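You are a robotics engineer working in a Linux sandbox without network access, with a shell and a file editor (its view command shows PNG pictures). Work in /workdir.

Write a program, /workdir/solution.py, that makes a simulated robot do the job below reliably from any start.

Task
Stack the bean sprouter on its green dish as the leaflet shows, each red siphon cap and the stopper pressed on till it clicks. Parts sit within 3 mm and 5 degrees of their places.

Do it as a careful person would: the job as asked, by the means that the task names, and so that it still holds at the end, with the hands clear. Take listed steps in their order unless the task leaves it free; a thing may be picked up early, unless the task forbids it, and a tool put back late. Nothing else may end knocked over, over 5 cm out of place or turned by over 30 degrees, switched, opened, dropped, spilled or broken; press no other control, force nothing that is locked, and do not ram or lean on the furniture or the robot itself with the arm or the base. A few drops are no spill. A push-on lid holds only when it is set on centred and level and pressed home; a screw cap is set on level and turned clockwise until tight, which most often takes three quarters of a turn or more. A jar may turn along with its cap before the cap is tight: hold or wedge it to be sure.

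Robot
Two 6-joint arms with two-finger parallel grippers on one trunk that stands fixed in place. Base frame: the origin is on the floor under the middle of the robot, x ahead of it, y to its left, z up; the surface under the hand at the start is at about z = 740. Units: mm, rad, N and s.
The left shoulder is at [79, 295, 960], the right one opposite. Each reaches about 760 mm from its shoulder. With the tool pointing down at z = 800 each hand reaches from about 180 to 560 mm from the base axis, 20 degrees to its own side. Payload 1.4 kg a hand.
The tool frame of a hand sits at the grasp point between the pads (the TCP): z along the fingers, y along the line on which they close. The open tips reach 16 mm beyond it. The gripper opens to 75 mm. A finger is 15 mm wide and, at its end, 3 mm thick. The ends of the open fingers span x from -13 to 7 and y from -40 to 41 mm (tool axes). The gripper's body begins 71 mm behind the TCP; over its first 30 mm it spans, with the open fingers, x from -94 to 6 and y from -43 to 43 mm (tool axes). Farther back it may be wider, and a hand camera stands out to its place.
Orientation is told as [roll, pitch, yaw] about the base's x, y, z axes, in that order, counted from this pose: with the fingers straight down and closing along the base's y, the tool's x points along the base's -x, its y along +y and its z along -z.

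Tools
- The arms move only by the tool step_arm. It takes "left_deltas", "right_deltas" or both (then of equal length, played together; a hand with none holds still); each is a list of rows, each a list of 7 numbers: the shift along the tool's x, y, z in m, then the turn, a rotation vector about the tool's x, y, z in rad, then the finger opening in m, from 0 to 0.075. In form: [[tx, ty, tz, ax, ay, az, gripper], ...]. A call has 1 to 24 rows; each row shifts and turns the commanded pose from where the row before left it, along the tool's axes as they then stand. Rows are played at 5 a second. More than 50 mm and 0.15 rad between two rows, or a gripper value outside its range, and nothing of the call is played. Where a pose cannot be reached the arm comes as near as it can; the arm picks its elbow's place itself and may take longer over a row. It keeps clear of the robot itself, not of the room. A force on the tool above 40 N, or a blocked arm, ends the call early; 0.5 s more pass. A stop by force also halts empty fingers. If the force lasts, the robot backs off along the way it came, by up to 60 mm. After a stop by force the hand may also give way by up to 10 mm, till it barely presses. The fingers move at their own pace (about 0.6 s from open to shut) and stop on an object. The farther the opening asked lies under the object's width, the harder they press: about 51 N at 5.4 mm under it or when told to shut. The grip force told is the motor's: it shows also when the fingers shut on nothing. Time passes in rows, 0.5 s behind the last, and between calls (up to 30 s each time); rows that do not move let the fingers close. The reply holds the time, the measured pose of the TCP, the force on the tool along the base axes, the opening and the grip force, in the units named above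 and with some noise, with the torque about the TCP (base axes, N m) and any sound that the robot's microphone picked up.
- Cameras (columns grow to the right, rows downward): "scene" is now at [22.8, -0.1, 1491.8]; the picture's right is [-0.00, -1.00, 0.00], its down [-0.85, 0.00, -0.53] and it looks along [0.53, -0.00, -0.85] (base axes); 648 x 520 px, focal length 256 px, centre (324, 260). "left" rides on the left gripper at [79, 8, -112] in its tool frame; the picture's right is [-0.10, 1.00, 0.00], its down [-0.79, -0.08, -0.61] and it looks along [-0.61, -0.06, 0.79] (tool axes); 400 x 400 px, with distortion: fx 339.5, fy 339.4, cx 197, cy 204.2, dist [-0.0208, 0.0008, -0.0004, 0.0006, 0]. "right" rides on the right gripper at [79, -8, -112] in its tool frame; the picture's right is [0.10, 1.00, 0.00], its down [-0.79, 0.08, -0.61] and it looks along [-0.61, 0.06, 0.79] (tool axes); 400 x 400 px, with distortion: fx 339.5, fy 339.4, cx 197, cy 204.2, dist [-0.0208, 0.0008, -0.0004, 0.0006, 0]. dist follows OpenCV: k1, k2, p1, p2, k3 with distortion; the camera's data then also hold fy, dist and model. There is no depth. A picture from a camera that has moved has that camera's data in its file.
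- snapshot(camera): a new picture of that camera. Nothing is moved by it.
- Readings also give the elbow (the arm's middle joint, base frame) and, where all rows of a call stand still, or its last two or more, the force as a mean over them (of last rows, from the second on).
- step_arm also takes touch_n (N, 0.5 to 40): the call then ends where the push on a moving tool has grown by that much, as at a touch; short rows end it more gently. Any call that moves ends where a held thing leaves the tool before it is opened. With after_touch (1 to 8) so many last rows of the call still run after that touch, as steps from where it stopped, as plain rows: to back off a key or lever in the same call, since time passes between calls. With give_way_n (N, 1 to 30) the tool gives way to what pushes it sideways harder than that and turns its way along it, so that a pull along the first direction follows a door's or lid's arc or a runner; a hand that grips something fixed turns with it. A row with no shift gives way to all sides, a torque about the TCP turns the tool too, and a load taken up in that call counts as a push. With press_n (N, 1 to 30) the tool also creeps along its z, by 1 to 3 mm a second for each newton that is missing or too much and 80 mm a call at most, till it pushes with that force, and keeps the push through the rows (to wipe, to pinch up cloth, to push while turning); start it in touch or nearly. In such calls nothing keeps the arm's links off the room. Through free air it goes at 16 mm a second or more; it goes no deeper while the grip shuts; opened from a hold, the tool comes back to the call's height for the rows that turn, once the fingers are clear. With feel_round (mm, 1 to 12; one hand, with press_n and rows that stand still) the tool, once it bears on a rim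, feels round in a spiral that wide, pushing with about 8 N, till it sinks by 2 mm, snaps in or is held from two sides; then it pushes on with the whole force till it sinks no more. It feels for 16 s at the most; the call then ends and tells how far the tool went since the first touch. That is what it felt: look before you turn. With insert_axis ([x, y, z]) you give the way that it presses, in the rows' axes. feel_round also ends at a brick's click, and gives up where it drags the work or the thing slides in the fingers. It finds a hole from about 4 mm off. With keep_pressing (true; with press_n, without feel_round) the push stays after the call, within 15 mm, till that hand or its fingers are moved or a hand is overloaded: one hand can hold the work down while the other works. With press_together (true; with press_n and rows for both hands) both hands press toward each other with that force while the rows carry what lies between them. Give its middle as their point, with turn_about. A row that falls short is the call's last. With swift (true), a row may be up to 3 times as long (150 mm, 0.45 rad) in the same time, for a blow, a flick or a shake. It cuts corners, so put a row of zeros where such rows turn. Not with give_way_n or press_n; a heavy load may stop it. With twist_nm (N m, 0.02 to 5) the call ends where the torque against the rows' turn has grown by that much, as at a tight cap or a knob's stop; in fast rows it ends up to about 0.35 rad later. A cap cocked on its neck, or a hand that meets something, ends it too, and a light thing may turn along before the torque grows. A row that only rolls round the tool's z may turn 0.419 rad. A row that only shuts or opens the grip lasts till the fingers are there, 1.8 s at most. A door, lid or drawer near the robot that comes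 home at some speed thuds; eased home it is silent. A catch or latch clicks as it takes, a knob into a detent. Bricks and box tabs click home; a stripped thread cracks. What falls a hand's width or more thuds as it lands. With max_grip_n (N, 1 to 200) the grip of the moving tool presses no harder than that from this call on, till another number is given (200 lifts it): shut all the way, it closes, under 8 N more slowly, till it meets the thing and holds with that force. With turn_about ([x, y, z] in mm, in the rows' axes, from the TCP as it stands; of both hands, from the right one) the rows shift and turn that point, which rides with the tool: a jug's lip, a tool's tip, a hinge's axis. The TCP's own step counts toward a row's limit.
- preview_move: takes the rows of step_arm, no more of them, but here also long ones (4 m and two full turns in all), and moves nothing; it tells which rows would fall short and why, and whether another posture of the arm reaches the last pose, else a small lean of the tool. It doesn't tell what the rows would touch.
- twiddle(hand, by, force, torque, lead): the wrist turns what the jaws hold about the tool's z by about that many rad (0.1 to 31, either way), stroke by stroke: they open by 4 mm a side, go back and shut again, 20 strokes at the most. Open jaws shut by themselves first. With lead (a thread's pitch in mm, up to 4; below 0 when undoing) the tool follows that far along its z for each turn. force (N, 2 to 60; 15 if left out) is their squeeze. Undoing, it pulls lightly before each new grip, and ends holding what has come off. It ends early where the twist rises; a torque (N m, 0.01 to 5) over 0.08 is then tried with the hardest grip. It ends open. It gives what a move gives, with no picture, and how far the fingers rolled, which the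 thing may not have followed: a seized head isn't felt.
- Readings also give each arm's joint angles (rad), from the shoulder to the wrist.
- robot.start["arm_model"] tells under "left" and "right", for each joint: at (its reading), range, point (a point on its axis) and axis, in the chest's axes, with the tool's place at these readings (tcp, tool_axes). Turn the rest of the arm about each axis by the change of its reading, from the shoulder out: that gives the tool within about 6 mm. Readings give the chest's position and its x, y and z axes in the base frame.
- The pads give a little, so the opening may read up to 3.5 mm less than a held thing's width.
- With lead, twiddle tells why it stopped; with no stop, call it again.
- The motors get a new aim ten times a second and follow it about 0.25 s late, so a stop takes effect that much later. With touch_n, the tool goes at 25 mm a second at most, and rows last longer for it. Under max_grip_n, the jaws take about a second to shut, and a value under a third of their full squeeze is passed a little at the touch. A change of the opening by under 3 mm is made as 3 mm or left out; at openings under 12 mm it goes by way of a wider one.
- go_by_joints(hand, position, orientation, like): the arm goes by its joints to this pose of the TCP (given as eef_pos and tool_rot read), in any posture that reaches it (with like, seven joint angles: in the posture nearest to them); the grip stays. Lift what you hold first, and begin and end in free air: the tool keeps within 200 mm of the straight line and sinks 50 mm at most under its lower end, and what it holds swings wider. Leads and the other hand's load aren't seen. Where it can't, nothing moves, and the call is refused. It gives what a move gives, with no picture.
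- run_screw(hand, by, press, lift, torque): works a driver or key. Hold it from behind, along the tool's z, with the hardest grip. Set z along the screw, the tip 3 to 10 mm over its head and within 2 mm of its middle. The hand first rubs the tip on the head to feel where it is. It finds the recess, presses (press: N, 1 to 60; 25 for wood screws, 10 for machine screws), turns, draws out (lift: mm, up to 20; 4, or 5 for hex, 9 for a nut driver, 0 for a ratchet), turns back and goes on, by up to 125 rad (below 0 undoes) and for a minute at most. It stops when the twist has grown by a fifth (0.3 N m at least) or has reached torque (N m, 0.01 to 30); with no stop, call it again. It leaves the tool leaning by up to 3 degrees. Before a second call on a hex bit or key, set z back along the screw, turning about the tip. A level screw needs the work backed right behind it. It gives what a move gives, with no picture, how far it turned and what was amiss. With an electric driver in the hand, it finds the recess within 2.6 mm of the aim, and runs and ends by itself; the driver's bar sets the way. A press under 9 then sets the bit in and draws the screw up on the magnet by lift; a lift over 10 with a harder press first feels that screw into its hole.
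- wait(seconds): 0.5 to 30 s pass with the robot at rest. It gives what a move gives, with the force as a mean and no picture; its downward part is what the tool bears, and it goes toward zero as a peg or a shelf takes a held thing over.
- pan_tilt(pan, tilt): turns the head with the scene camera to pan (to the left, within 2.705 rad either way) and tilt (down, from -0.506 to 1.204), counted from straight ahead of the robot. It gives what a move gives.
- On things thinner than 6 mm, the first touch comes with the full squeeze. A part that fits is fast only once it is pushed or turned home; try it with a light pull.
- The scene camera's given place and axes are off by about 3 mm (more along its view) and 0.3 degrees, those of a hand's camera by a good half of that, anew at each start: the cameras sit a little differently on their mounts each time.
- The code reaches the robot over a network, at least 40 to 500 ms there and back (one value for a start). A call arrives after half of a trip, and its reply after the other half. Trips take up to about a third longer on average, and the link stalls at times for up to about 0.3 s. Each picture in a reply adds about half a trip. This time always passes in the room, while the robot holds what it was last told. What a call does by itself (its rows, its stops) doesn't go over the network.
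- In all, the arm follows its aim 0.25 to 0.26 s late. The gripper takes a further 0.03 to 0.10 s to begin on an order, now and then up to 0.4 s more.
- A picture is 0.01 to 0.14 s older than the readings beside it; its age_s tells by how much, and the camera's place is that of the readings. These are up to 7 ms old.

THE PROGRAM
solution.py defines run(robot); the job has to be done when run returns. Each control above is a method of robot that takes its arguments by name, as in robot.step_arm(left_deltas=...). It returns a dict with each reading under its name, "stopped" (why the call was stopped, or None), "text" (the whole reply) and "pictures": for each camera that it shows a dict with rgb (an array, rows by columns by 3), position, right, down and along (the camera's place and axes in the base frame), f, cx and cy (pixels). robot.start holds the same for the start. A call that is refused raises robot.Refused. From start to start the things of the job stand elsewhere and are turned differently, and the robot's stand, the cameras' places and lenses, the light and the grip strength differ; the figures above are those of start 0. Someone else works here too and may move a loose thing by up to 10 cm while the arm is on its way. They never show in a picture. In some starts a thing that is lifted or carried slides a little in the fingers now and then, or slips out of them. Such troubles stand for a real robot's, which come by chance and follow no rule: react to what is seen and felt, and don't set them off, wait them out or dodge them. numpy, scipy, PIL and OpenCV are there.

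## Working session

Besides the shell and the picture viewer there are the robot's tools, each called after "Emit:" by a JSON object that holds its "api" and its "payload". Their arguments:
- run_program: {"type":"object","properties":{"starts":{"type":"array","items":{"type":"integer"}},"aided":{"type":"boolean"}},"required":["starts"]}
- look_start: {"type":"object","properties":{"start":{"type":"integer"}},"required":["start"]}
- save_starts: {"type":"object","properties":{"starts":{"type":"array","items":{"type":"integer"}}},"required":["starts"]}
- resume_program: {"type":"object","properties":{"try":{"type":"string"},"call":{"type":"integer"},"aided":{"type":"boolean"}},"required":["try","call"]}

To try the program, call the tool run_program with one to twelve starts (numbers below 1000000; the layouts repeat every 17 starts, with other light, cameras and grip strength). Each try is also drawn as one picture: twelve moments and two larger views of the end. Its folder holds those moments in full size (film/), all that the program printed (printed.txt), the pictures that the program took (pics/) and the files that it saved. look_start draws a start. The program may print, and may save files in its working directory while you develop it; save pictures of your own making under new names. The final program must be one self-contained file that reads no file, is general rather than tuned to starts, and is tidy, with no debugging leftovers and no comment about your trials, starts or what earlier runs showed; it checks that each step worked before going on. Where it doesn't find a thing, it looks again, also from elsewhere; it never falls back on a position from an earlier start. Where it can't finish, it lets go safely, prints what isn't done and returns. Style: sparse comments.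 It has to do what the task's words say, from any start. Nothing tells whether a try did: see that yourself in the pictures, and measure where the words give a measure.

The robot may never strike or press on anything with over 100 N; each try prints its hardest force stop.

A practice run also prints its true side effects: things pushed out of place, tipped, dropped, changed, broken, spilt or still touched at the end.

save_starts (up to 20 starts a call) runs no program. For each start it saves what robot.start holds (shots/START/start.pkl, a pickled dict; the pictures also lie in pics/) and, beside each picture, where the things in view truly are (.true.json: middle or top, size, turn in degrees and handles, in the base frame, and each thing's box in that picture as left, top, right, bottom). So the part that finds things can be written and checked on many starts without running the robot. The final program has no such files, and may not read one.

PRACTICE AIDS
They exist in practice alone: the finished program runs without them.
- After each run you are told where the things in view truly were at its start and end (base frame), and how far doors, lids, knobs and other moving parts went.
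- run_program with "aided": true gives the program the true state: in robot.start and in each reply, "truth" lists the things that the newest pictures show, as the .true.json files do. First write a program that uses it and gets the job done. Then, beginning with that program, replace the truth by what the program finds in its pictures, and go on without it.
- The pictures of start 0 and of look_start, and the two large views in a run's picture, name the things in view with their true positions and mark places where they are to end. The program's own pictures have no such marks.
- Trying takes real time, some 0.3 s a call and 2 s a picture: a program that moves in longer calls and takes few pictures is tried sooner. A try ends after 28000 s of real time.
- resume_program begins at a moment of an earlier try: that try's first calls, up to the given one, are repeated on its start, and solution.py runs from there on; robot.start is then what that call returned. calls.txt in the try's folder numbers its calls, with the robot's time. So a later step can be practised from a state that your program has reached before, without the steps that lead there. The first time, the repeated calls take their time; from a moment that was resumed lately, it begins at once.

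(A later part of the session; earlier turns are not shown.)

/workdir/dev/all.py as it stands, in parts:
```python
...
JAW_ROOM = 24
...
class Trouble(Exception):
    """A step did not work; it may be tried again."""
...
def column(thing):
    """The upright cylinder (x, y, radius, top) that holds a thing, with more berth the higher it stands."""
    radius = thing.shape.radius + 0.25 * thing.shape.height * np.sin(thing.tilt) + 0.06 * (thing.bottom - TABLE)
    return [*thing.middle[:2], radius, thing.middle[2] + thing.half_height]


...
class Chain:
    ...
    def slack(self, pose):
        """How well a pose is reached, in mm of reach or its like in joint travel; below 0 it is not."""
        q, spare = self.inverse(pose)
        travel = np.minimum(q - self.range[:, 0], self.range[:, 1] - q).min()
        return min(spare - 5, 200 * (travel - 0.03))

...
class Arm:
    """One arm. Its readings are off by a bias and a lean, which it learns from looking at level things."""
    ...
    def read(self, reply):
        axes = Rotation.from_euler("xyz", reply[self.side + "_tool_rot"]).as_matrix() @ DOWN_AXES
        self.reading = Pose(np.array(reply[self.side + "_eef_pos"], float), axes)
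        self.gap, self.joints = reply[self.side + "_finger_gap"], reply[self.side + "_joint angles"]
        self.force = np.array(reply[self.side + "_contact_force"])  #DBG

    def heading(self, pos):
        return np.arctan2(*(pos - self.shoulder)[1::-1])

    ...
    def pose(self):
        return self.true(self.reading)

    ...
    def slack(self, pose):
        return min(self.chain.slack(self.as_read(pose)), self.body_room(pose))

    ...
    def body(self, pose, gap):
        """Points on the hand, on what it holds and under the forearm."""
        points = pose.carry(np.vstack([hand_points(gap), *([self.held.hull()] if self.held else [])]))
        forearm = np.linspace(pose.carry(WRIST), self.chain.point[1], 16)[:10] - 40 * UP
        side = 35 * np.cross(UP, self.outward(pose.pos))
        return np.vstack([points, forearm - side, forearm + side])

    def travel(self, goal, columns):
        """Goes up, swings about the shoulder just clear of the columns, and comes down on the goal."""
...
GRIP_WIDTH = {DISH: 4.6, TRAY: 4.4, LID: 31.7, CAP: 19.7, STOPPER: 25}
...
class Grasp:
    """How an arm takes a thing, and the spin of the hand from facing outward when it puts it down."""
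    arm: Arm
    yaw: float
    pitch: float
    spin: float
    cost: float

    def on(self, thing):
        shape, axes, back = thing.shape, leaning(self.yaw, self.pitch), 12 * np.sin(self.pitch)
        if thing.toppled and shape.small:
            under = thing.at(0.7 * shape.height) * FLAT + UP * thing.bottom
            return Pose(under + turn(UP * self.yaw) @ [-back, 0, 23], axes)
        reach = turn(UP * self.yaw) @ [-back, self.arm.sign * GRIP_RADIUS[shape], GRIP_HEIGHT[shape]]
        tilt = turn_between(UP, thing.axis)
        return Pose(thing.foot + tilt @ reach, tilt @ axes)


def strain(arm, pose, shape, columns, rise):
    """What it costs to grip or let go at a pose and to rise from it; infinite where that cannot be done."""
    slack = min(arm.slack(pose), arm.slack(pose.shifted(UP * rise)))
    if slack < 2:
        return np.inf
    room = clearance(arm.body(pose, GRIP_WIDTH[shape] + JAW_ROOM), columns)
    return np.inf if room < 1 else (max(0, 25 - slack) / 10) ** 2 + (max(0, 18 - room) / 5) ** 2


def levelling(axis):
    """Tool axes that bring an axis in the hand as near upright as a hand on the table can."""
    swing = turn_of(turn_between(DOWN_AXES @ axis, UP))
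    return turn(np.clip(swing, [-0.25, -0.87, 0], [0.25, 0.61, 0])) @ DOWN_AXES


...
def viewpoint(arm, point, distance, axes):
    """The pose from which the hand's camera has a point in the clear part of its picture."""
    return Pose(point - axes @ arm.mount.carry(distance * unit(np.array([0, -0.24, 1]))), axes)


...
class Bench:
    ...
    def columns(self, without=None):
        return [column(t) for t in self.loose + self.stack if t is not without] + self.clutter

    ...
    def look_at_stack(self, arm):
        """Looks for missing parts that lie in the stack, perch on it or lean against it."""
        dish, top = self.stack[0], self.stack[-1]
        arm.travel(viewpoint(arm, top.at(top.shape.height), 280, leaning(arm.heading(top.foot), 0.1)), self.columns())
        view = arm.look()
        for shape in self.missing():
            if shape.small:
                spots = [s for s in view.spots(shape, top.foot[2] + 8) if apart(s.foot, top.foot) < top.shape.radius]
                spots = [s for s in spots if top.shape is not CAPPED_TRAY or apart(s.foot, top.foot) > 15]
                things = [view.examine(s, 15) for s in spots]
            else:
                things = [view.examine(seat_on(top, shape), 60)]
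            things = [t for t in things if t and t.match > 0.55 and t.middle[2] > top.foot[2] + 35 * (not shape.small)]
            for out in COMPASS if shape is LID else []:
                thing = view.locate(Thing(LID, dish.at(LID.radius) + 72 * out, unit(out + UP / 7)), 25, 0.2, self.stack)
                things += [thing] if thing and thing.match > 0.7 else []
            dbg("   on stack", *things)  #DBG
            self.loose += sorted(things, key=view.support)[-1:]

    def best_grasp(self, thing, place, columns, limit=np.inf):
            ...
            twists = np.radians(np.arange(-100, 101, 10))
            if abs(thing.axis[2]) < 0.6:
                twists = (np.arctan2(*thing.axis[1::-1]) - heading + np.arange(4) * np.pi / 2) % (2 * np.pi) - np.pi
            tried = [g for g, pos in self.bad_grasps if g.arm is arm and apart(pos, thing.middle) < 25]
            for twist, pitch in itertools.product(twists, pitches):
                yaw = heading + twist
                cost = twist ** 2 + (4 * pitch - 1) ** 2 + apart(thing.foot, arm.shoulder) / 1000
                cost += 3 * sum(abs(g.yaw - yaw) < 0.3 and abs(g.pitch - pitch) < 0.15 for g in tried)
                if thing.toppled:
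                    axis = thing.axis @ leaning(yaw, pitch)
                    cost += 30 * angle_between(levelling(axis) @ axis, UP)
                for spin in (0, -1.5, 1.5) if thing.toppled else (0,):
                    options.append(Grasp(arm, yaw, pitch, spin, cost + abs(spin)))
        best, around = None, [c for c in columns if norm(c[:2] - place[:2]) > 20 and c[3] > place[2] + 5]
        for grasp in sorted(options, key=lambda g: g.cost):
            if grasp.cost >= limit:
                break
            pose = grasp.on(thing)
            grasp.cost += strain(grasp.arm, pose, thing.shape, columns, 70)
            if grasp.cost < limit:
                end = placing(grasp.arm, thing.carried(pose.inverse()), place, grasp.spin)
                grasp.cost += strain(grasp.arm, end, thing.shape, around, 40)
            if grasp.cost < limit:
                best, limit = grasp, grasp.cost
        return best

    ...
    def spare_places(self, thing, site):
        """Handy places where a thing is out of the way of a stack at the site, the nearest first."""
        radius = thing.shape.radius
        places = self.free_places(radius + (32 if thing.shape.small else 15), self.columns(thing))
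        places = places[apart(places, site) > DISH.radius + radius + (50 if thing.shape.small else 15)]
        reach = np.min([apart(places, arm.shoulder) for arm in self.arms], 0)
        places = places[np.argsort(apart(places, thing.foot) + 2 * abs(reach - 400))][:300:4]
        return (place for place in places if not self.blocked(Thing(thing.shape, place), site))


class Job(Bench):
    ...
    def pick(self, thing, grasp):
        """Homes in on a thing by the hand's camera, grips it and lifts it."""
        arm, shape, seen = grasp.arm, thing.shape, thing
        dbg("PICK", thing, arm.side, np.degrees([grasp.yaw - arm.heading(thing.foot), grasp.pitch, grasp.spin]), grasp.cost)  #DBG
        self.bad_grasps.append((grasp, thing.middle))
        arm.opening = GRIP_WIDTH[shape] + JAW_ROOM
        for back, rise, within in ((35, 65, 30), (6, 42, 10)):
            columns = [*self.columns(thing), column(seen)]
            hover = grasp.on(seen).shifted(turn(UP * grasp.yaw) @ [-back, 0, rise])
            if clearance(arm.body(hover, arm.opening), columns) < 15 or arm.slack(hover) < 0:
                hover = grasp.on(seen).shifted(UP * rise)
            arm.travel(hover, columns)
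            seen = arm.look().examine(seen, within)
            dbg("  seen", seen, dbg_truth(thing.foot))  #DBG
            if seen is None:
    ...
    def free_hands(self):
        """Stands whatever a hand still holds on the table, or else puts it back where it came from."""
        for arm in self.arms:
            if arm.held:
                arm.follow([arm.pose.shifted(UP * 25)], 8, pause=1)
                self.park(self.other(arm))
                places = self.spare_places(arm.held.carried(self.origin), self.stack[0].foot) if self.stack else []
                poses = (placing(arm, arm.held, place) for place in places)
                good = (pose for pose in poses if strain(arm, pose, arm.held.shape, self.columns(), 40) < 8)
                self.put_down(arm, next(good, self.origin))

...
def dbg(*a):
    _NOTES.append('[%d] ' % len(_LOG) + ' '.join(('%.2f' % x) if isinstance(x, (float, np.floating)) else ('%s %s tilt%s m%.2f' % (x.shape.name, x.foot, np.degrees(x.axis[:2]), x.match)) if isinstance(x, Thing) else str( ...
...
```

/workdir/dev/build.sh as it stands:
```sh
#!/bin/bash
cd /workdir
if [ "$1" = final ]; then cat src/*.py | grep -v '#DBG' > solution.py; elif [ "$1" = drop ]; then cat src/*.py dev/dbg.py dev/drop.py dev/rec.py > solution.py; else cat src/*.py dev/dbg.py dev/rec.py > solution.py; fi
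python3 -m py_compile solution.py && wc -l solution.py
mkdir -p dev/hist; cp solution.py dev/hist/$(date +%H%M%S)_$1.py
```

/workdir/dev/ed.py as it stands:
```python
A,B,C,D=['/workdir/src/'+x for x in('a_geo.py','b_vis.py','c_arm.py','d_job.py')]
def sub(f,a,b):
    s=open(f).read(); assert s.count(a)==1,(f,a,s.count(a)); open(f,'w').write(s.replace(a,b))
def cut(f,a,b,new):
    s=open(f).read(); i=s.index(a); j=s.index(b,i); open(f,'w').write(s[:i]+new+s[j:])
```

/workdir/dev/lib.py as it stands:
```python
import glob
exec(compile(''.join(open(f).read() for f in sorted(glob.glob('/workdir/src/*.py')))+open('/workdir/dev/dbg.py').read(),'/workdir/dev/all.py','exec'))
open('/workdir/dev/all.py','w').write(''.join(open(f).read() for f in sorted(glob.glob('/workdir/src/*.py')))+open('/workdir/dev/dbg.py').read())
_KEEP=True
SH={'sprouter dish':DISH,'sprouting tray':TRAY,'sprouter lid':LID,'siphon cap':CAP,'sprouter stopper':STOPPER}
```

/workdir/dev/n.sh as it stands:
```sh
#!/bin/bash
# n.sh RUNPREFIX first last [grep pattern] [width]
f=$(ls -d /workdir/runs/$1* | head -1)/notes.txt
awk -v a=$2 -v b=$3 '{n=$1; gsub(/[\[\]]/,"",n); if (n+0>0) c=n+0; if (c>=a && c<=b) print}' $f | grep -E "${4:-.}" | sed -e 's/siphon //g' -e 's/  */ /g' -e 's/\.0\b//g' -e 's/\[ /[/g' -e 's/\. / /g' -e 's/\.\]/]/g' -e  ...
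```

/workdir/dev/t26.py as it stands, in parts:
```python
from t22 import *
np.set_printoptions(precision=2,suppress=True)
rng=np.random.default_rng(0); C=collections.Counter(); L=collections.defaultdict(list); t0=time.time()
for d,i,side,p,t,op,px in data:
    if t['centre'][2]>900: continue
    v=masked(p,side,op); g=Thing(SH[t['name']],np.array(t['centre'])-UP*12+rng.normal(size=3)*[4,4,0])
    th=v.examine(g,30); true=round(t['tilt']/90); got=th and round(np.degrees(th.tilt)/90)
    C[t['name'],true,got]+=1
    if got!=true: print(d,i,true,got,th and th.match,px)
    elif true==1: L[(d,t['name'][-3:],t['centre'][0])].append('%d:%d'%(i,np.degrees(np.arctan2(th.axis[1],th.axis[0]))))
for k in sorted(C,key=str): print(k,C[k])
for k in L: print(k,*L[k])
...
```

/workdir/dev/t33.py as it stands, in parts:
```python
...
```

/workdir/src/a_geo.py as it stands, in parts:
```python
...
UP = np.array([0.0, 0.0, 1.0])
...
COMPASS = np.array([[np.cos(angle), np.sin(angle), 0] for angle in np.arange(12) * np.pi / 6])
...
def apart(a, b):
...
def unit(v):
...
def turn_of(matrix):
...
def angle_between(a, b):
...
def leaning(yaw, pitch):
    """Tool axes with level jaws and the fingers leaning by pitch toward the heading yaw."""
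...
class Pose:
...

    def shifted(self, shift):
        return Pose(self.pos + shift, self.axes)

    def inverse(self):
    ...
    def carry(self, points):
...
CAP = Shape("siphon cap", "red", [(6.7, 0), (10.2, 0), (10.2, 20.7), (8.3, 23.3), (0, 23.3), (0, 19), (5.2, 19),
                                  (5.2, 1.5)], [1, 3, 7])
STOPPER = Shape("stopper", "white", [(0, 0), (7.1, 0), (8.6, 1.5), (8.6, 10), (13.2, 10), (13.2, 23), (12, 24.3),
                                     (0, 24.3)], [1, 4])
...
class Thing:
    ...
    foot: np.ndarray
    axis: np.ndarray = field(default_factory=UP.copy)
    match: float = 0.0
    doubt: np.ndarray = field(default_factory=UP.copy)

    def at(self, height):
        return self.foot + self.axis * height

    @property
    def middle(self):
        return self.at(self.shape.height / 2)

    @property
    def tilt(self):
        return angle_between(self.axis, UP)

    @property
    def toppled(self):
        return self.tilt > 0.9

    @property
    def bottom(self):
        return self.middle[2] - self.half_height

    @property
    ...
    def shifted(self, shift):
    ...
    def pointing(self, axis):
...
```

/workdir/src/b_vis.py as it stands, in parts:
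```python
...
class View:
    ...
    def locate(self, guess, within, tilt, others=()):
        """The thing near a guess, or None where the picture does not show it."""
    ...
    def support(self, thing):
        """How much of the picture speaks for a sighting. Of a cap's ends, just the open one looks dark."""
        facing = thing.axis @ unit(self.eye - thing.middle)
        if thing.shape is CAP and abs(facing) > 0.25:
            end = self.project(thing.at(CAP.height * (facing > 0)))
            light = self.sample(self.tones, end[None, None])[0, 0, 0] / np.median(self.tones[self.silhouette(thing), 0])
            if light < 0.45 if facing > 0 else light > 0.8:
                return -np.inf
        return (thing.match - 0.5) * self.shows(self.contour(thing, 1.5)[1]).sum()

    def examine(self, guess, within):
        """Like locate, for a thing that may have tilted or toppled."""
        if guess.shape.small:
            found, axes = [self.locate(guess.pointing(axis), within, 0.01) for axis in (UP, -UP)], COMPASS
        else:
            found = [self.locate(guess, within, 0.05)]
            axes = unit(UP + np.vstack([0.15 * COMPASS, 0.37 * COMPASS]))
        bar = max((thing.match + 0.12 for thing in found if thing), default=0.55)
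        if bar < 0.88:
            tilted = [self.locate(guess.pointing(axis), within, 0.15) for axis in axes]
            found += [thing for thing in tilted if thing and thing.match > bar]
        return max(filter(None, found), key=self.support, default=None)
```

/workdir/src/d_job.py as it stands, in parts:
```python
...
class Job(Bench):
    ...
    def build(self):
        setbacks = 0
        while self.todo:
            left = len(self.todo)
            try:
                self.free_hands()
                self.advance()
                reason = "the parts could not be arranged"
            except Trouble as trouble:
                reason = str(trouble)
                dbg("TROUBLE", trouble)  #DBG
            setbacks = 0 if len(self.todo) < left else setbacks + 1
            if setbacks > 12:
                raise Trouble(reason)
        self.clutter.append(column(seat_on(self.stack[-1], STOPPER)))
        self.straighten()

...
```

```bash
cd /workdir && PYTHONPATH=dev python3 - <<'E'
from ed import *
sub(D,"    if slack < 2:\n","    if slack < 2 or angle_between(pose.axes[:, 2], -UP) > 1:\n")
cut(D,'''                if thing.toppled:
                    axis = thing.axis @ leaning''','''        best, around =''','''                grasp = Grasp(arm, yaw, pitch, 0, cost)
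                options.append(grasp)
                if thing.toppled:
                    axis = thing.axis @ grasp.on(thing).axes
                    grasp.cost += 30 * angle_between(levelling(axis) @ axis, UP)
                    options += [replace(grasp, spin=spin, cost=grasp.cost + 1.5) for spin in (-1.5, 1.5)]
''')
E
cd dev; python3 t33.py
```

```text
0 None None
-15 None None
-30 None None
-45 None None
-60 None None
-75 right [-107.7   30.     0. ] 5.2 right [-106.8   20.     0. ] 4.1
-90 right [-123.7   30.     0. ] 6.3 right [-122.8   20.     0. ] 5.2
-105 right [ 39.8 -30.  -85.9] 12.0 right [ 40.5 -20.    0. ] 6.7
-120 right [ 22.8 -30.  -85.9] 11.7 right [ 23.2 -20.    0. ] 6.3
-135 right [  5.5 -30.  -85.9] 11.5 right [  5.6 -20.    0. ] 6.2
-150 left [-107.2   30.     0. ] 5.1 left [-106.2   20.     0. ] 4.3
-165 left [-123.2   40.     0. ] 8.4 right [-29.6 -20.    0. ] 6.5
-180 left [ 40.2 -30.   85.9] 12.3 right [-46.6 -20.    0. ] 8.3
```

```bash
cd /workdir && cat > dev/drop.py <<'E'

# practice only: lets go of parts in mid-carry, to exercise the recovery
_P = {'siphon cap': 0.45, 'stopper': 0.8, 'tray': 0.3, 'lid': 1.0, 'dish': 0.0}
_EDGE = (45, 95)
_DROP = {}
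_travel, _play = Arm.travel, Arm.play
def _t(self, goal, columns):
    if 'rng' not in _DROP: _DROP.update(rng=np.random.default_rng(int(np.sum(self.robot.start['pictures']['scene']['rgb']))), n=[], last=-99)
    r = _DROP['rng']
    if self.held and self.held.shape not in _DROP['n'] and len(_LOG) - _DROP['last'] > 60 and goal.pos[2] > 830 and r.random() < _P[self.held.shape.name]:
        _DROP['at'] = r.uniform(0.15, 1.0); _DROP['n'].append(self.held.shape); _DROP['last'] = len(_LOG)
    _travel(self, goal, columns)
def _p(self, commands):
    if 'at' not in _DROP: return _play(self, commands)
    at = _DROP.pop('at'); k = max(1, int(at * (len(commands) - 2)))
    if _EDGE and not self.held.shape.small:
        k = max(1, int(np.argmin([abs(apart(c.pos, commands[-1].pos) - np.interp(at, (0.15, 1), _EDGE)) for c in commands])) + 1)
    if k > 20: _play(self, commands[:k - 20]); commands = commands[k - 20:]; k = 20
    rows = []
    for i, command in enumerate(commands[:k + 2]):
        shift, rot = self.command.inverse().carry(command.pos), self.command.axes.T @ command.axes
        rows.append([float(x) for x in (*shift / 1000, *turn_of(rot), (self.gap + 5) / 1000 * (i >= k))]); self.command = command
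    self.read(self.robot.step_arm(**{self.side + "_deltas": rows}))
    dbg('TEST DROP', self.load)
    name, self.held, self.opening = self.held.shape.name, None, self.gap
    raise Trouble('DROP ' + name)
Arm.travel, Arm.play = _t, _p
E
dev/build.sh drop
```

```text
1432 solution.py
```

Emit:
{"api": "run_program", "payload": {"starts": [103,104,105,106,107,108], "aided": true}}

```text
start 103: the program ran to its end; ended at 755 s after 416 calls; force stops 0; side effects: none; picture: runs/027_start103/film.png
truly, at the start (base frame, mm): sprouter dish middle [540.0, -38.0, 760.0], turned 81.0 degrees; sprouting tray middle [310.0, 171.0, 762.0], turned -78.0 degrees; sprouting tray middle [530.0, 203.0, 762.0], turned 81.0 degrees; sprouting tray middle [579.0, -238.0, 762.0], turned 16.0 degrees; sprouter lid middle [342.0, -198.0, 753.0], turned -84.0 degrees; siphon cap middle [339.0, -89.0, 751.0], turned -102.0 degrees; siphon cap middle [332.0, 57.0, 751.0], turned 108.0 degrees; siphon cap middle [355.0, -308.0, 751.0], turned -38.0 degrees; sprouter stopper middle [386.0, -53.0, 752.0], turned -134.0 degrees; squeezer strainer middle [340.0, -450.0, 754.0], turned -90.0 degrees; squeezer cover middle [530.0, -460.0, 777.0], turned -90.0 degrees; squeezer jug middle [430.0, -570.0, 774.0], turned -90.0 degrees
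truly, at the end (base frame, mm): sprouter dish middle [439.0, -6.0, 760.0], turned 92.0 degrees; sprouting tray middle [439.0, -6.0, 795.0], turned -80.0 degrees; sprouting tray middle [438.0, -6.0, 832.0], turned 60.0 degrees; sprouting tray middle [437.0, -7.0, 869.0], turned 44.0 degrees; sprouter lid middle [437.0, -8.0, 897.0], turned -49.0 degrees; lemon cone middle [310.0, -560.0, 765.0], turned -90.0 degrees; squeezer strainer middle [340.0, -450.0, 754.0], turned -90.0 degrees; lime cone middle [310.0, -650.0, 757.0], turned -90.0 degrees; squeezer jug middle [430.0, -570.0, 774.0], turned -90.0 degrees; squeezer cover middle [530.0, -460.0, 777.0], turned -90.0 degrees
Not done: stopper - a pose is out of the left arm's reach
[142] the tray is not where it was; [198] DROP siphon cap; [328] DROP lid; [368] the stopper does not stand as expected; [404] DROP stopper; [407] LOOK AROUND ['stopper']; [407] a pose is out of the left arm's reach; [408] LOOK AROUND ['stopper']; [408] a pose is out of the left arm's reach; [409] LOOK AROUND ['stopper']; [409] a pose is out of the left arm's reach; [410] LOOK AROUND ['stopper'];

start 104: the program ran to its end; ended at 1805 s after 905 calls; force stops 0; side effects: none; picture: runs/027_start104/film.png
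truly, at the start (base frame, mm): sprouter dish middle [510.0, 70.0, 760.0], turned -90.0 degrees; sprouting tray middle [397.0, 276.0, 762.0], turned -5.0 degrees; sprouting tray middle [607.0, 351.0, 762.0], turned 32.0 degrees; sprouting tray middle [634.0, -119.0, 762.0], turned -59.0 degrees; sprouter lid middle [425.0, -168.0, 753.0], turned -179.0 degrees; siphon cap middle [622.0, 84.0, 751.0], turned -59.0 degrees; siphon cap middle [529.0, 217.0, 751.0], turned -1.0 degrees; siphon cap middle [699.0, 181.0, 751.0], turned 168.0 degrees; sprouter stopper middle [300.0, 100.0, 752.0], turned 57.0 degrees; squeezer strainer middle [390.0, -350.0, 754.0], turned -90.0 degrees
truly, at the end (base frame, mm): sprouter dish middle [409.0, 3.0, 760.0], turned -94.0 degrees; sprouting tray middle [408.0, 3.0, 795.0], turned -19.0 degrees; sprouting tray middle [408.0, 4.0, 832.0], turned -23.0 degrees; sprouting tray middle [407.0, 4.0, 869.0], turned -11.0 degrees; sprouter lid middle [407.0, 3.0, 897.0], turned -157.0 degrees; sprouter stopper middle [434.0, -193.0, 753.0], turned -77.0 degrees; lemon cone middle [360.0, -460.0, 765.0], turned -90.0 degrees; lime cone middle [360.0, -550.0, 757.0], turned -90.0 degrees; squeezer strainer middle [390.0, -350.0, 754.0], turned -90.0 degrees; squeezer jug middle [480.0, -470.0, 774.0], turned -90.0 degrees; squeezer cover middle [580.0, -360.0, 777.0], turned -90.0 degrees
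Not done: stopper - the parts could not be arranged
[54] DROP tray; [59] LOOK AROUND ['tray']; [124] DROP siphon cap; [129] LOOK AROUND ['siphon cap']; [361] DROP lid; [422] DROP stopper; [430] the stopper does not stand as expected; [461] the stopper does not stand as expected; [523] RETRY insert; [550] no click was heard; [604] no click was heard; [656] RETRY insert; [671] RETRY insert; [710] RETRY insert; [731] no click was heard; [787] no click

start 105: the program ran to its end; ended at 857 s after 465 calls; force stops 0; side effects: none; picture: runs/027_start105/film.png
truly, at the start (base frame, mm): sprouter dish middle [558.0, 103.0, 760.0], turned -120.0 degrees; sprouting tray middle [388.0, 312.0, 762.0], turned 155.0 degrees; sprouting tray middle [567.0, 326.0, 762.0], turned -89.0 degrees; sprouting tray middle [613.0, -101.0, 762.0], turned 72.0 degrees; sprouter lid middle [359.0, -115.0, 753.0], turned 35.0 degrees; siphon cap middle [559.0, 222.0, 751.0], turned -178.0 degrees; siphon cap middle [304.0, 9.0, 751.0], turned 66.0 degrees; siphon cap middle [379.0, 91.0, 751.0], turned 169.0 degrees; sprouter stopper middle [488.0, -182.0, 752.0], turned 96.0 degrees; squeezer strainer middle [390.0, -350.0, 754.0], turned -90.0 degrees; squeezer cover middle [580.0, -360.0, 777.0], turned -90.0 degrees; lemon cone middle [360.0, -460.0, 765.0], turned -90.0 degrees; squeezer jug middle [480.0, -470.0, 774.0], turned -90.0 degrees
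truly, at the end (base frame, mm): sprouter dish middle [479.0, 10.0, 760.0], turned -136.0 degrees; sprouting tray middle [478.0, 11.0, 795.0], turned 128.0 degrees; sprouting tray middle [478.0, 11.0, 832.0], turned -117.0 degrees; sprouting tray middle [478.0, 10.0, 869.0], turned 111.0 degrees; sprouter lid middle [480.0, 10.0, 897.0], turned 40.0 degrees; sprouter stopper middle [480.0, 10.0, 912.0], turned 28.0 degrees; lemon cone middle [360.0, -460.0, 765.0], turned -90.0 degrees; lime cone middle [360.0, -550.0, 757.0], turned -90.0 degrees; squeezer strainer middle [390.0, -350.0, 754.0], turned -90.0 degrees; squeezer jug middle [480.0, -470.0, 774.0], turned -90.0 degrees; squeezer cover middle [580.0, -360.0, 777.0], turned -90.0 degrees
[248] DROP siphon cap; [350] DROP stopper; [356] the stopper does not stand as expected

start 106: the program ran to its end; ended at 1427 s after 620 calls; force stops 0; side effects: none; picture: runs/027_start106/film.png
truly, at the start (base frame, mm): sprouter dish middle [636.0, 54.0, 760.0], turned 86.0 degrees; sprouting tray middle [441.0, 295.0, 762.0], turned 139.0 degrees; sprouting tray middle [655.0, 274.0, 762.0], turned -123.0 degrees; sprouting tray middle [675.0, -137.0, 762.0], turned 14.0 degrees; sprouter lid middle [493.0, -154.0, 753.0], turned 172.0 degrees; siphon cap middle [410.0, 13.0, 751.0], turned -157.0 degrees; siphon cap middle [438.0, 129.0, 751.0], turned 142.0 degrees; siphon cap middle [390.0, 81.0, 751.0], turned -114.0 degrees; sprouter stopper middle [474.0, 12.0, 752.0], turned -110.0 degrees; squeezer strainer middle [440.0, -350.0, 754.0], turned -90.0 degrees; lemon cone middle [410.0, -460.0, 765.0], turned -90.0 degrees; squeezer cover middle [630.0, -360.0, 777.0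], turned -90.0 degrees
truly, at the end (base frame, mm): sprouter dish middle [488.0, 1.0, 760.0], turned 49.0 degrees; sprouting tray middle [487.0, 0.0, 795.0], turned 114.0 degrees; sprouting tray middle [486.0, 0.0, 832.0], turned -157.0 degrees; sprouting tray middle [485.0, 1.0, 869.0], turned 62.0 degrees; sprouter lid middle [493.0, -154.0, 753.0], turned 172.0 degrees; sprouter stopper middle [490.0, 139.0, 752.0], turned -96.0 degrees; lemon cone middle [410.0, -460.0, 765.0], turned -90.0 degrees; lime cone middle [410.0, -550.0, 757.0], turned -90.0 degrees; squeezer strainer middle [440.0, -350.0, 754.0], turned -90.0 degrees; squeezer jug middle [530.0, -470.0, 774.0], turned -90.0 degrees
Not done: siphon cap, lid, stopper - no siphon cap is in sight and in reach
[135] DROP siphon cap; [140] LOOK AROUND ['siphon cap']; [183] LOOK AROUND ['siphon cap']; [230] LOOK AROUND ['siphon cap']; [288] LOOK AROUND ['siphon cap']; [348] LOOK AROUND ['siphon cap']; [368] no siphon cap is in sight and in reach; [369] LOOK AROUND ['siphon cap']; [389] no siphon cap is in sight and in reach; [390] LOOK AROUND ['siphon cap']; [410] no siphon cap is in sight and in reach; [

start 107: the program ran to its end; ended at 1404 s after 704 calls; force stops 0; side effects: none; picture: runs/027_start107/film.png
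truly, at the start (base frame, mm): sprouter dish middle [511.0, 131.0, 760.0], turned -90.0 degrees; sprouting tray middle [394.0, 380.0, 762.0], turned -3.0 degrees; sprouting tray middle [584.0, 299.0, 762.0], turned -106.0 degrees; sprouting tray middle [646.0, -103.0, 762.0], turned 106.0 degrees; sprouter lid middle [375.0, -60.0, 753.0], turned -112.0 degrees; siphon cap middle [379.0, 279.0, 751.0], turned -31.0 degrees; siphon cap middle [509.0, -21.0, 751.0], turned -133.0 degrees; siphon cap middle [526.0, -106.0, 751.0], turned -88.0 degrees; sprouter stopper middle [381.0, 193.0, 752.0], turned 178.0 degrees; lemon cone middle [360.0, -410.0, 765.0], turned -90.0 degrees; lime cone middle [360.0, -500.0, 757.0], turned -90.0 degrees; squeezer strainer middle [390.0, -300.0, 754.0], turned -90.0 degrees; squeezer jug middle [480.0, -420.0, 774.0], turned -90.0 degrees; squeezer cover middle [580.0, -310.0, 777.0], turned -90.0 degrees
truly, at the end (base frame, mm): sprouter dish middle [456.0, 80.0, 760.0], turned -86.0 degrees; sprouting tray middle [455.0, 81.0, 795.0], turned -33.0 degrees; sprouting tray middle [454.0, 81.0, 832.0], turned -113.0 degrees; sprouting tray middle [453.0, 80.0, 869.0], turned 146.0 degrees; sprouter lid middle [535.0, 190.0, 753.0], turned 17.0 degrees; siphon cap middle [453.0, 80.0, 866.0], turned 178.0 degrees; sprouter stopper middle [381.0, 193.0, 752.0], turned 178.0 degrees; lime cone middle [360.0, -500.0, 757.0], turned -90.0 degrees; lemon cone middle [360.0, -410.0, 765.0], turned -90.0 degrees; squeezer jug middle [480.0, -420.0, 774.0], turned -90.0 degrees; squeezer strainer middle [390.0, -300.0, 754.0], turned -90.0 degrees; squeezer cover middle [580.0, -310.0, 777.0], turned -90.0 degrees
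Not done: lid, stopper - the grip on the lid failed
[6] the dish is not where it was; [168] DROP tray; [305] DROP siphon cap; [309] LOOK AROUND ['siphon cap']; [342] the siphon cap does not stand as expected; [367] the siphon cap does not stand as expected; [372] the siphon cap does not stand as expected; [377] the siphon cap does not stand as expected; [457] DROP lid; [476] the grip on the lid failed; [494] the grip on the lid failed; [511] the gr

start 108: the program ran to its end; ended at 761 s after 416 calls; force stops 0; side effects: none; picture: runs/027_start108/film.png
truly, at the start (base frame, mm): sprouter dish middle [503.0, 38.0, 760.0], turned -2.0 degrees; sprouting tray middle [311.0, 301.0, 762.0], turned -11.0 degrees; sprouting tray middle [515.0, 353.0, 762.0], turned -31.0 degrees; sprouting tray middle [559.0, -176.0, 762.0], turned 108.0 degrees; sprouter lid middle [354.0, -175.0, 753.0], turned 31.0 degrees; siphon cap middle [330.0, 38.0, 751.0], turned -86.0 degrees; siphon cap middle [622.0, 151.0, 751.0], turned 18.0 degrees; siphon cap middle [289.0, 122.0, 751.0], turned -21.0 degrees; sprouter stopper middle [407.0, 139.0, 752.0], turned 153.0 degrees; squeezer strainer middle [340.0, -350.0, 754.0], turned -90.0 degrees; squeezer cover middle [530.0, -360.0, 777.0], turned -90.0 degrees; lemon cone middle [310.0, -460.0, 765.0], turned -90.0 degrees
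truly, at the end (base frame, mm): sprouter dish middle [448.0, -15.0, 760.0], turned -13.0 degrees; sprouting tray middle [448.0, -14.0, 795.0], turned -22.0 degrees; sprouting tray middle [447.0, -14.0, 832.0], turned -68.0 degrees; sprouting tray middle [447.0, -14.0, 869.0], turned 130.0 degrees; sprouter lid middle [448.0, -14.0, 897.0], turned 53.0 degrees; sprouter stopper middle [448.0, -14.0, 912.0], turned 128.0 degrees; lemon cone middle [310.0, -460.0, 765.0], turned -90.0 degrees; lime cone middle [310.0, -550.0, 757.0], turned -90.0 degrees; squeezer jug middle [430.0, -470.0, 774.0], turned -90.0 degrees; squeezer strainer middle [340.0, -350.0, 754.0], turned -90.0 degrees; squeezer cover middle [530.0, -360.0, 777.0], turned -90.0 degrees
[168] DROP siphon cap; [305] DROP lid
```

```bash
cd /workdir && dev/n.sh 027_start103 364 408 'PICK|seen|ODD|TEST|TROUBLE|PUT|survey|held' 150; echo; dev/n.sh 027_start104 422 560 'PICK|seen|ODD|TEST|TROUBLE|PUT|down|grasp' 150;  echo; dev/n.sh 027_start106 135 165 'PICK|try|ODD|TEST|TROUBLE|PUT|down|on stack' 150;  echo; dev/n.sh 027_start107 305 480 'PICK|seen|ODD|TEST|TROUBLE|PUT|down|grasp|on stack' 150
```

```text
[365] ODD stopper [446, -163, 753] z740 t90
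[365] survey dish [436.5 -4 740] m0.97 | stopper [446 -166 740] m0.99 148
[365] PICK stopper [446 -166 740] m0.99 right [0 20 0] 0.57
[368] seen stopper [439.3 -152.3 750.7] tilt[31.5 -47.8] m0.92 stopper 446 -163 740 t90
[368] TROUBLE the stopper does not stand as expected
[371] ODD stopper [446, -163, 753] z740 t90
[371] survey dish [436.5 -4 740] m0.97 | stopper [439.3 -155.9 750.7] tilt[31.5 -47.8] m0.99 149
[371] PICK stopper [439.3 -155.9 750.7] tilt[31.5 -47.8] m0.99 right [-77.5 -35 0] 15.58
[373] seen stopper [433.7 -156.9 751.1] tilt[31.3 -47.8] m1.00 
[375] seen stopper [434.7 -157.7 750.2] tilt[31.1 -48.1] m1.00 
[382] held stopper [16 -2 22.8] tilt[-46.8 0.4] m0.87 moved 2.87 1.23 24.40
[382] PUT stopper [435 -160.4 741.1] tilt[4.6 1.8] m0.87
[391] survey dish [436.5 -4 740] m0.97 | stopper [434 -162 740] m0.99 148
[391] PICK stopper [434 -162 740] m0.99 right [-20 20 0] 0.68
[394] seen stopper [433.5 -161.6 738.3] tilt[-0.1 0.1] m0.95 stopper 433 -161 740 t0
[396] seen stopper [434.1 -162.8 738.5] tilt[-0.1 0.2] m0.94 stopper 433 -161 740 t0
[403] held stopper [7.4 -1.8 33.6] tilt[-20.1 0.2] m0.84 moved 1.61 0.18 23.80
[404] TEST DROP stopper [516.2 -148.5 935.3] tilt[-0.1 -0] m0.84
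[404] TROUBLE DROP stopper
[407] ODD stopper [534, -42, 752] z732 t61
[407] TROUBLE a pose is out of the left arm's reach
[408] ODD stopper [534, -42, 752] z732 t61
[408] TROUBLE a pose is out of the left arm's reach

[422] TEST DROP stopper [417.9 -10.3 936.3] tilt[0.1 0.2] m0.72
[422] TROUBLE DROP stopper
[427] ODD stopper [507, -136, 752] z740 t180
[427] PICK stopper [508 -136 740] m0.98 right [0 20 0] 0.63
[430] seen stopper [503.1 -131.4 760.5] tilt[0.2 -0.3] m0.88 stopper 507 -136 740 t180
[430] TROUBLE the stopper does not stand as expected
[433] ODD stopper [507, -136, 752] z740 t180
[433] PICK stopper [508 -135.9 760.5] tilt[0.2 -0.3] m0.98 right [10 50 -85.9] 57.99
[436] seen stopper [508.6 -128.6 751.9] tilt[0.3 -0.3] m0.90 
[438] seen stopper [508.7 -128.1 753.2] tilt[0.4 -0.6] m0.95 
[446] at grasp [0.2 0.6 -0.3] gap 24.10 lag [1.5 -0.4 3]
[448] PUT stopper [441.8 -146.6 754.9] tilt[-27.3 50.2] m0.84
[452] down at [1.5 -0.6 4.8] lag [1.6 2.2 9.6]
[458] ODD stopper [444, -148, 753] z737 t90
[458] PICK stopper [444 -146 740] m1.00 right [0 20 0] 0.57
[461] seen stopper [445.9 -155.8 748.9] tilt[-26.8 50.6] m1.00 stopper 444 -148 737 t90
[461] TROUBLE the stopper does not stand as expected
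[464] ODD stopper [444, -148, 753] z737 t90
[464] PICK stopper [449.7 -156.7 748.9] tilt[-26.8 50.6] m1.00 right [97.8 25 0] 40.57
[467] seen stopper [443.8 -149.9 753.4] tilt[-27.5 50.3] m0.97 
[469] seen stopper [446.8 -151.9 754.3] tilt[-27.6 50.2] m0.94 
[473] at grasp [-0.1 0.4 -0.8] gap 24.10 lag [0.5 0.5 2]
[475] PUT stopper [425.6 -163.9 752.1] tilt[49 18.5] m0.83
[484] down at [-15 -6.3 -13.7] lag [3.1 1.4 6.9]
[490] ODD stopper [419, -173, 752] z733 t61
[490] PICK stopper [420 -172 740] m0.99 right [0 20 0] 0.54
[493] seen stopper [416.9 -168.7 732.2] tilt[0 -0] m0.60 
[495] seen stopper [417.4 -168.4 733.3] m0.57 
[500] at grasp [0.2 -0.5 -1] gap 23.90 lag [0.1 -0.4 3.2]
[550] TROUBLE no click was heard
[553] PUT stopper [436 -160 740] m0.57

[135] TEST DROP cap [491.6 2.4 826] tilt[-0.7 0.5] m0.90
[135] TROUBLE DROP cap
[140] ODD cap [505, 41, 792] z780 t180
[143] on stack cap [502.5 44.5 802.6] tilt[0.2 -0.1] m0.99
[145] PICK cap [392 82 740] m0.87 right [0 30 0] 3.63

[305] TEST DROP cap [463.5 79 900.8] tilt[-0.2 -0.1] m0.86
[305] TROUBLE DROP cap
[309] ODD cap [476, 48, 866] z854 t180
[312] on stack cap [484 47.7 876] tilt[0.1 -0.1] m0.89
[314] PICK cap [484 47.7 876] tilt[0.1 -0.1] m0.89 left [-20 40 85.9] 66.76
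[317] seen cap [481.4 50.7 881.4] tilt[0.1 -0.2] m0.79 
[319] seen cap [480.6 51.7 882.2] tilt[0.2 -0.2] m0.79 
[326] at grasp [0.4 -1.2 -0.7] gap 20.10 lag [-1 -2.1 4.3]
[328] PUT cap [463.1 246.8 756.2] tilt[-15.1 -53] m0.86
[335] down at [-0.3 1.9 -5.5] lag [0.2 -1.9 7.6]
[340] ODD cap [451, 234, 750] z736 t91
[340] PICK cap [458 234 740] m0.89 left [0 15 0] 0.41
[342] seen cap [464.5 246.6 746.3] tilt[-12.6 -55.7] m1.00 cap 451 234 736 t91
[342] TROUBLE the cap does not stand as expected
[344] ODD cap [451, 234, 750] z736 t91
[344] PICK cap [460.6 245.3 746.3] tilt[-12.6 -55.7] m0.89 left [-94.9 25 0] 40.59
[347] seen cap [464 249.5 747.9] tilt[-15.4 -55.1] m0.95 
[349] seen cap [464.5 248.7 748.2] tilt[-15.2 -55.2] m0.97 
[354] at grasp [-0.8 -0.4 -0.5] gap 19.70 lag [-0.4 -0.2 3.4]
[356] PUT cap [437.4 261.5 749.4] tilt[52.2 -7.4] m0.88
[360] down at [-4.4 1.3 1.8] lag [0.9 -2.7 7.5]
[365] ODD cap [444, 258, 750] z736 t91
[365] PICK cap [450 258 740] m0.96 left [0 15 0] 0.39
[367] seen cap [440.6 261 748.8] tilt[57.2 -2.2] m0.95 cap 444 258 736 t91
[367] TROUBLE the cap does not stand as expected
[369] ODD cap [444, 258, 750] z736 t91
[369] PICK cap [438.4 258.5 748.8] tilt[57.2 -2.2] m0.96 left [4 -15 0] 19.27
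[372] seen cap [463.2 260.1 737.2] tilt[-57.1 1.9] m0.91 
[372] TROUBLE the cap does not stand as expected
[375] ODD cap [444, 258, 750] z736 t91
[375] PICK cap [461.6 257.6 737.2] tilt[-57.1 1.9] m0.96 left [4.2 50 85.9] 10.28
[377] seen cap [435.1 260.9 753.1] tilt[57.2 -3] m0.98 cap 444 258 736 t91
[377] TROUBLE the cap does not stand as expected
[379] ODD cap [444, 258, 750] z736 t91
[379] PICK cap [438.4 258.6 753.1] tilt[57.2 -3] m0.96 left [3.3 -5 0] 22.05
[381] seen cap [440.7 261 743.9] tilt[57.2 -2] m0.91 
[383] seen cap [440.5 262.2 744.4] tilt[57.2 -1.5] m0.89 
[389] at grasp [0.3 0.3 -1.7] gap 19.40 lag [0.4 -2.3 3.5]
[391] PUT cap [452.9 260.7 746.3] tilt[35 -3.6] m0.82
[394] down at [-5.6 0.1 0.6] lag [2 -1.5 6.5]
[399] PICK cap [440 260 740] m0.91 left [-20 15 0] 0.51
[401] seen cap [441.5 261.2 738.3] tilt[0.1 -0.3] m0.92 cap 433 258 740 t0
[403] seen cap [441.3 260.6 737.8] tilt[0.2 -0.4] m0.88 cap 433 258 740 t0
[410] at grasp [-1.3 0.6 -1.3] gap 19.40 lag [0.6 -2.9 3.2]
[444] PICK lid [382.6 -62.8 740] m0.95 left [0 15 0] 0.49
[447] seen lid [380.7 -68.4 741.6] tilt[0.9 -0.5] m0.84 lid 375 -60 740 t0
[449] seen lid [380.4 -68 741.7] tilt[0.2 0.4] m0.93 lid 375 -60 740 t0
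[454] at grasp [-0.6 -0 -1] gap 32.00 lag [-1.1 -3.1 3.8]
[457] TEST DROP lid [504.7 174.7 917.5] tilt[0.8 -0.3] m0.79
[457] TROUBLE DROP lid
[460] ODD lid [539, 220, 753] z740 t180
[460] PICK lid [552.5 222.7 740] m0.98 left [0 15 0] 0.50
[463] seen lid [549 220 745.9] tilt[-0.5 0.4] m0.71 lid 539 220 740 t180
[465] seen lid [548.1 219.6 746.8] tilt[-1.3 0.2] m0.66 lid 539 220 740 t180
[473] at grasp [0.5 -0.3 0.2] gap 0.00 lag [-0 -4.3 0.6]
[476] TROUBLE the grip on the lid failed
[479] ODD lid [539, 220, 753] z740 t180
[479] PICK lid [552.8 222.8 740] m0.98 left [-20 15 0] 0.62
```

```bash
cd /workdir && PYTHONPATH=dev python3 - <<'E'
from ed import *
cut(A,'''    @property
    def bottom(self)''','''    def shifted(self, shift):
        return replace''','''    @property
    def bottom(self):
        return self.foot[2] + (self.shape.section @ [-np.sin(self.tilt), self.axis[2]]).min()

    @property
    def top(self):
        return self.foot[2] + (self.shape.section @ [np.sin(self.tilt), self.axis[2]]).max()

''')
sub(C,"radius, thing.middle[2] + thing.half_height]","radius, thing.top]")
sub(B,"if thing.shape is CAP and abs(facing) > 0.25:","if thing.shape is CAP and abs(facing) > 0.35:")
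sub(B,'''            found, axes = [self.locate(guess.pointing(axis), within, 0.01) for axis in (UP, -UP)], COMPASS
''','''            found = [self.locate(guess.pointing(axis), within, 0.01) for axis in (UP, -UP)]
            axes = [*COMPASS, *unit(COMPASS + 0.55 * UP)] if guess.shape is STOPPER else COMPASS
''')
sub(B,'''        return max(filter(None, found), key=self.support, default=None)
''','''        return max(filter(None, found), default=None,
                   key=lambda thing: self.support(thing) * (1.25 if thing.axis @ guess.axis > 0.9 else 1))
''')
sub(D,'''    pitch: float
    spin: float
    cost: float
''','''    pitch: float
    cost: float
    spin: float = 0.0
    room: float = JAW_ROOM
''')
sub(D,"def strain(arm, pose, shape, columns, rise):","def strain(arm, pose, opening, columns, rise):")
sub(D,"arm.body(pose, GRIP_WIDTH[shape] + JAW_ROOM), columns)\n    return np.inf","arm.body(pose, opening), columns)\n    return np.inf")
sub(D,"Grasp(arm, yaw, pitch, 0, cost)","Grasp(arm, yaw, pitch, cost)")
sub(D,'''        best, around = None, [c''','''        options += [replace(grasp, room=10, cost=grasp.cost + 6) for grasp in options]
        width = GRIP_WIDTH[thing.shape]
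        best, around = None, [c''')
sub(D,"strain(grasp.arm, pose, thing.shape, columns, 70)","strain(grasp.arm, pose, width + grasp.room, columns, 70)")
sub(D,"strain(grasp.arm, end, thing.shape, around, 40)","strain(grasp.arm, end, width + JAW_ROOM, around, 40)")
sub(D,"strain(arm, pose, arm.held.shape, self.columns(), 40) < 8","strain(arm, pose, arm.gap + JAW_ROOM, self.columns(), 40) < 8")
sub(D,"        arm.opening = GRIP_WIDTH[shape] + JAW_ROOM\n","        arm.opening = GRIP_WIDTH[shape] + grasp.room\n")
sub(D,'''        arm.travel(viewpoint(arm, top.at(top.shape.height), 280, leaning(arm.heading(top.foot), 0.1)), self.columns())
''','''        poses = [viewpoint(arm, top.middle, 290, leaning(arm.heading(top.foot), pitch)) for pitch in (0.1, 0.25, 0.4)]
        arm.travel(max(poses, key=lambda pose: min(arm.slack(pose), 3)), self.columns())
''')
sub(D,'''        places = places[np.argsort(apart(places, thing.foot) + 2 * abs(reach - 400))][:300:4]
''','''        cramped = np.maximum(0, 250 - apart(places, site)) * thing.toppled
        places = places[np.argsort(apart(places, thing.foot) + 2 * abs(reach - 400) + 3 * cramped)][:300:4]
''')
E
grep -n half_height src/*.py; cd dev; python3 t26.py | head -19; cd ..; dev/build.sh drop
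```

```text
021_start69 235 1 None None [258.6  202.35]
021_start69 237 1 None None [263.67 221.59]
021_start69 259 1 None None [191.17 209.66]
023_start70 135 2 None None [274.12 167.23]
023_start70 143 2 None None [156.62 197.8 ]
023_start74 153 2 0 1.0 [138.71 158.01]
023_start74 165 2 0 0.8666666666666667 [258.27 125.08]
023_start74 194 2 0 0.8878504672897196 [195.36 167.9 ]
023_start74 196 2 0 0.9259259259259259 [140.47 140.84]
('siphon cap', 0, 0) 47
('siphon cap', 1, 1) 41
('siphon cap', 1, None) 3
('siphon cap', 2, 0) 3
('siphon cap', 2, 2) 47
('siphon cap', 2, None) 2
('sprouter stopper', 0, 0) 12
('sprouter stopper', 1, 1) 23
('sprouter stopper', 2, 0) 1
('sprouter stopper', 2, 2) 41
1439 solution.py
```

```bash
cd /workdir && sed -i 's/if setbacks > 12:/if setbacks > 15:/' src/d_job.py && dev/build.sh drop
```

```text
1439 solution.py
```

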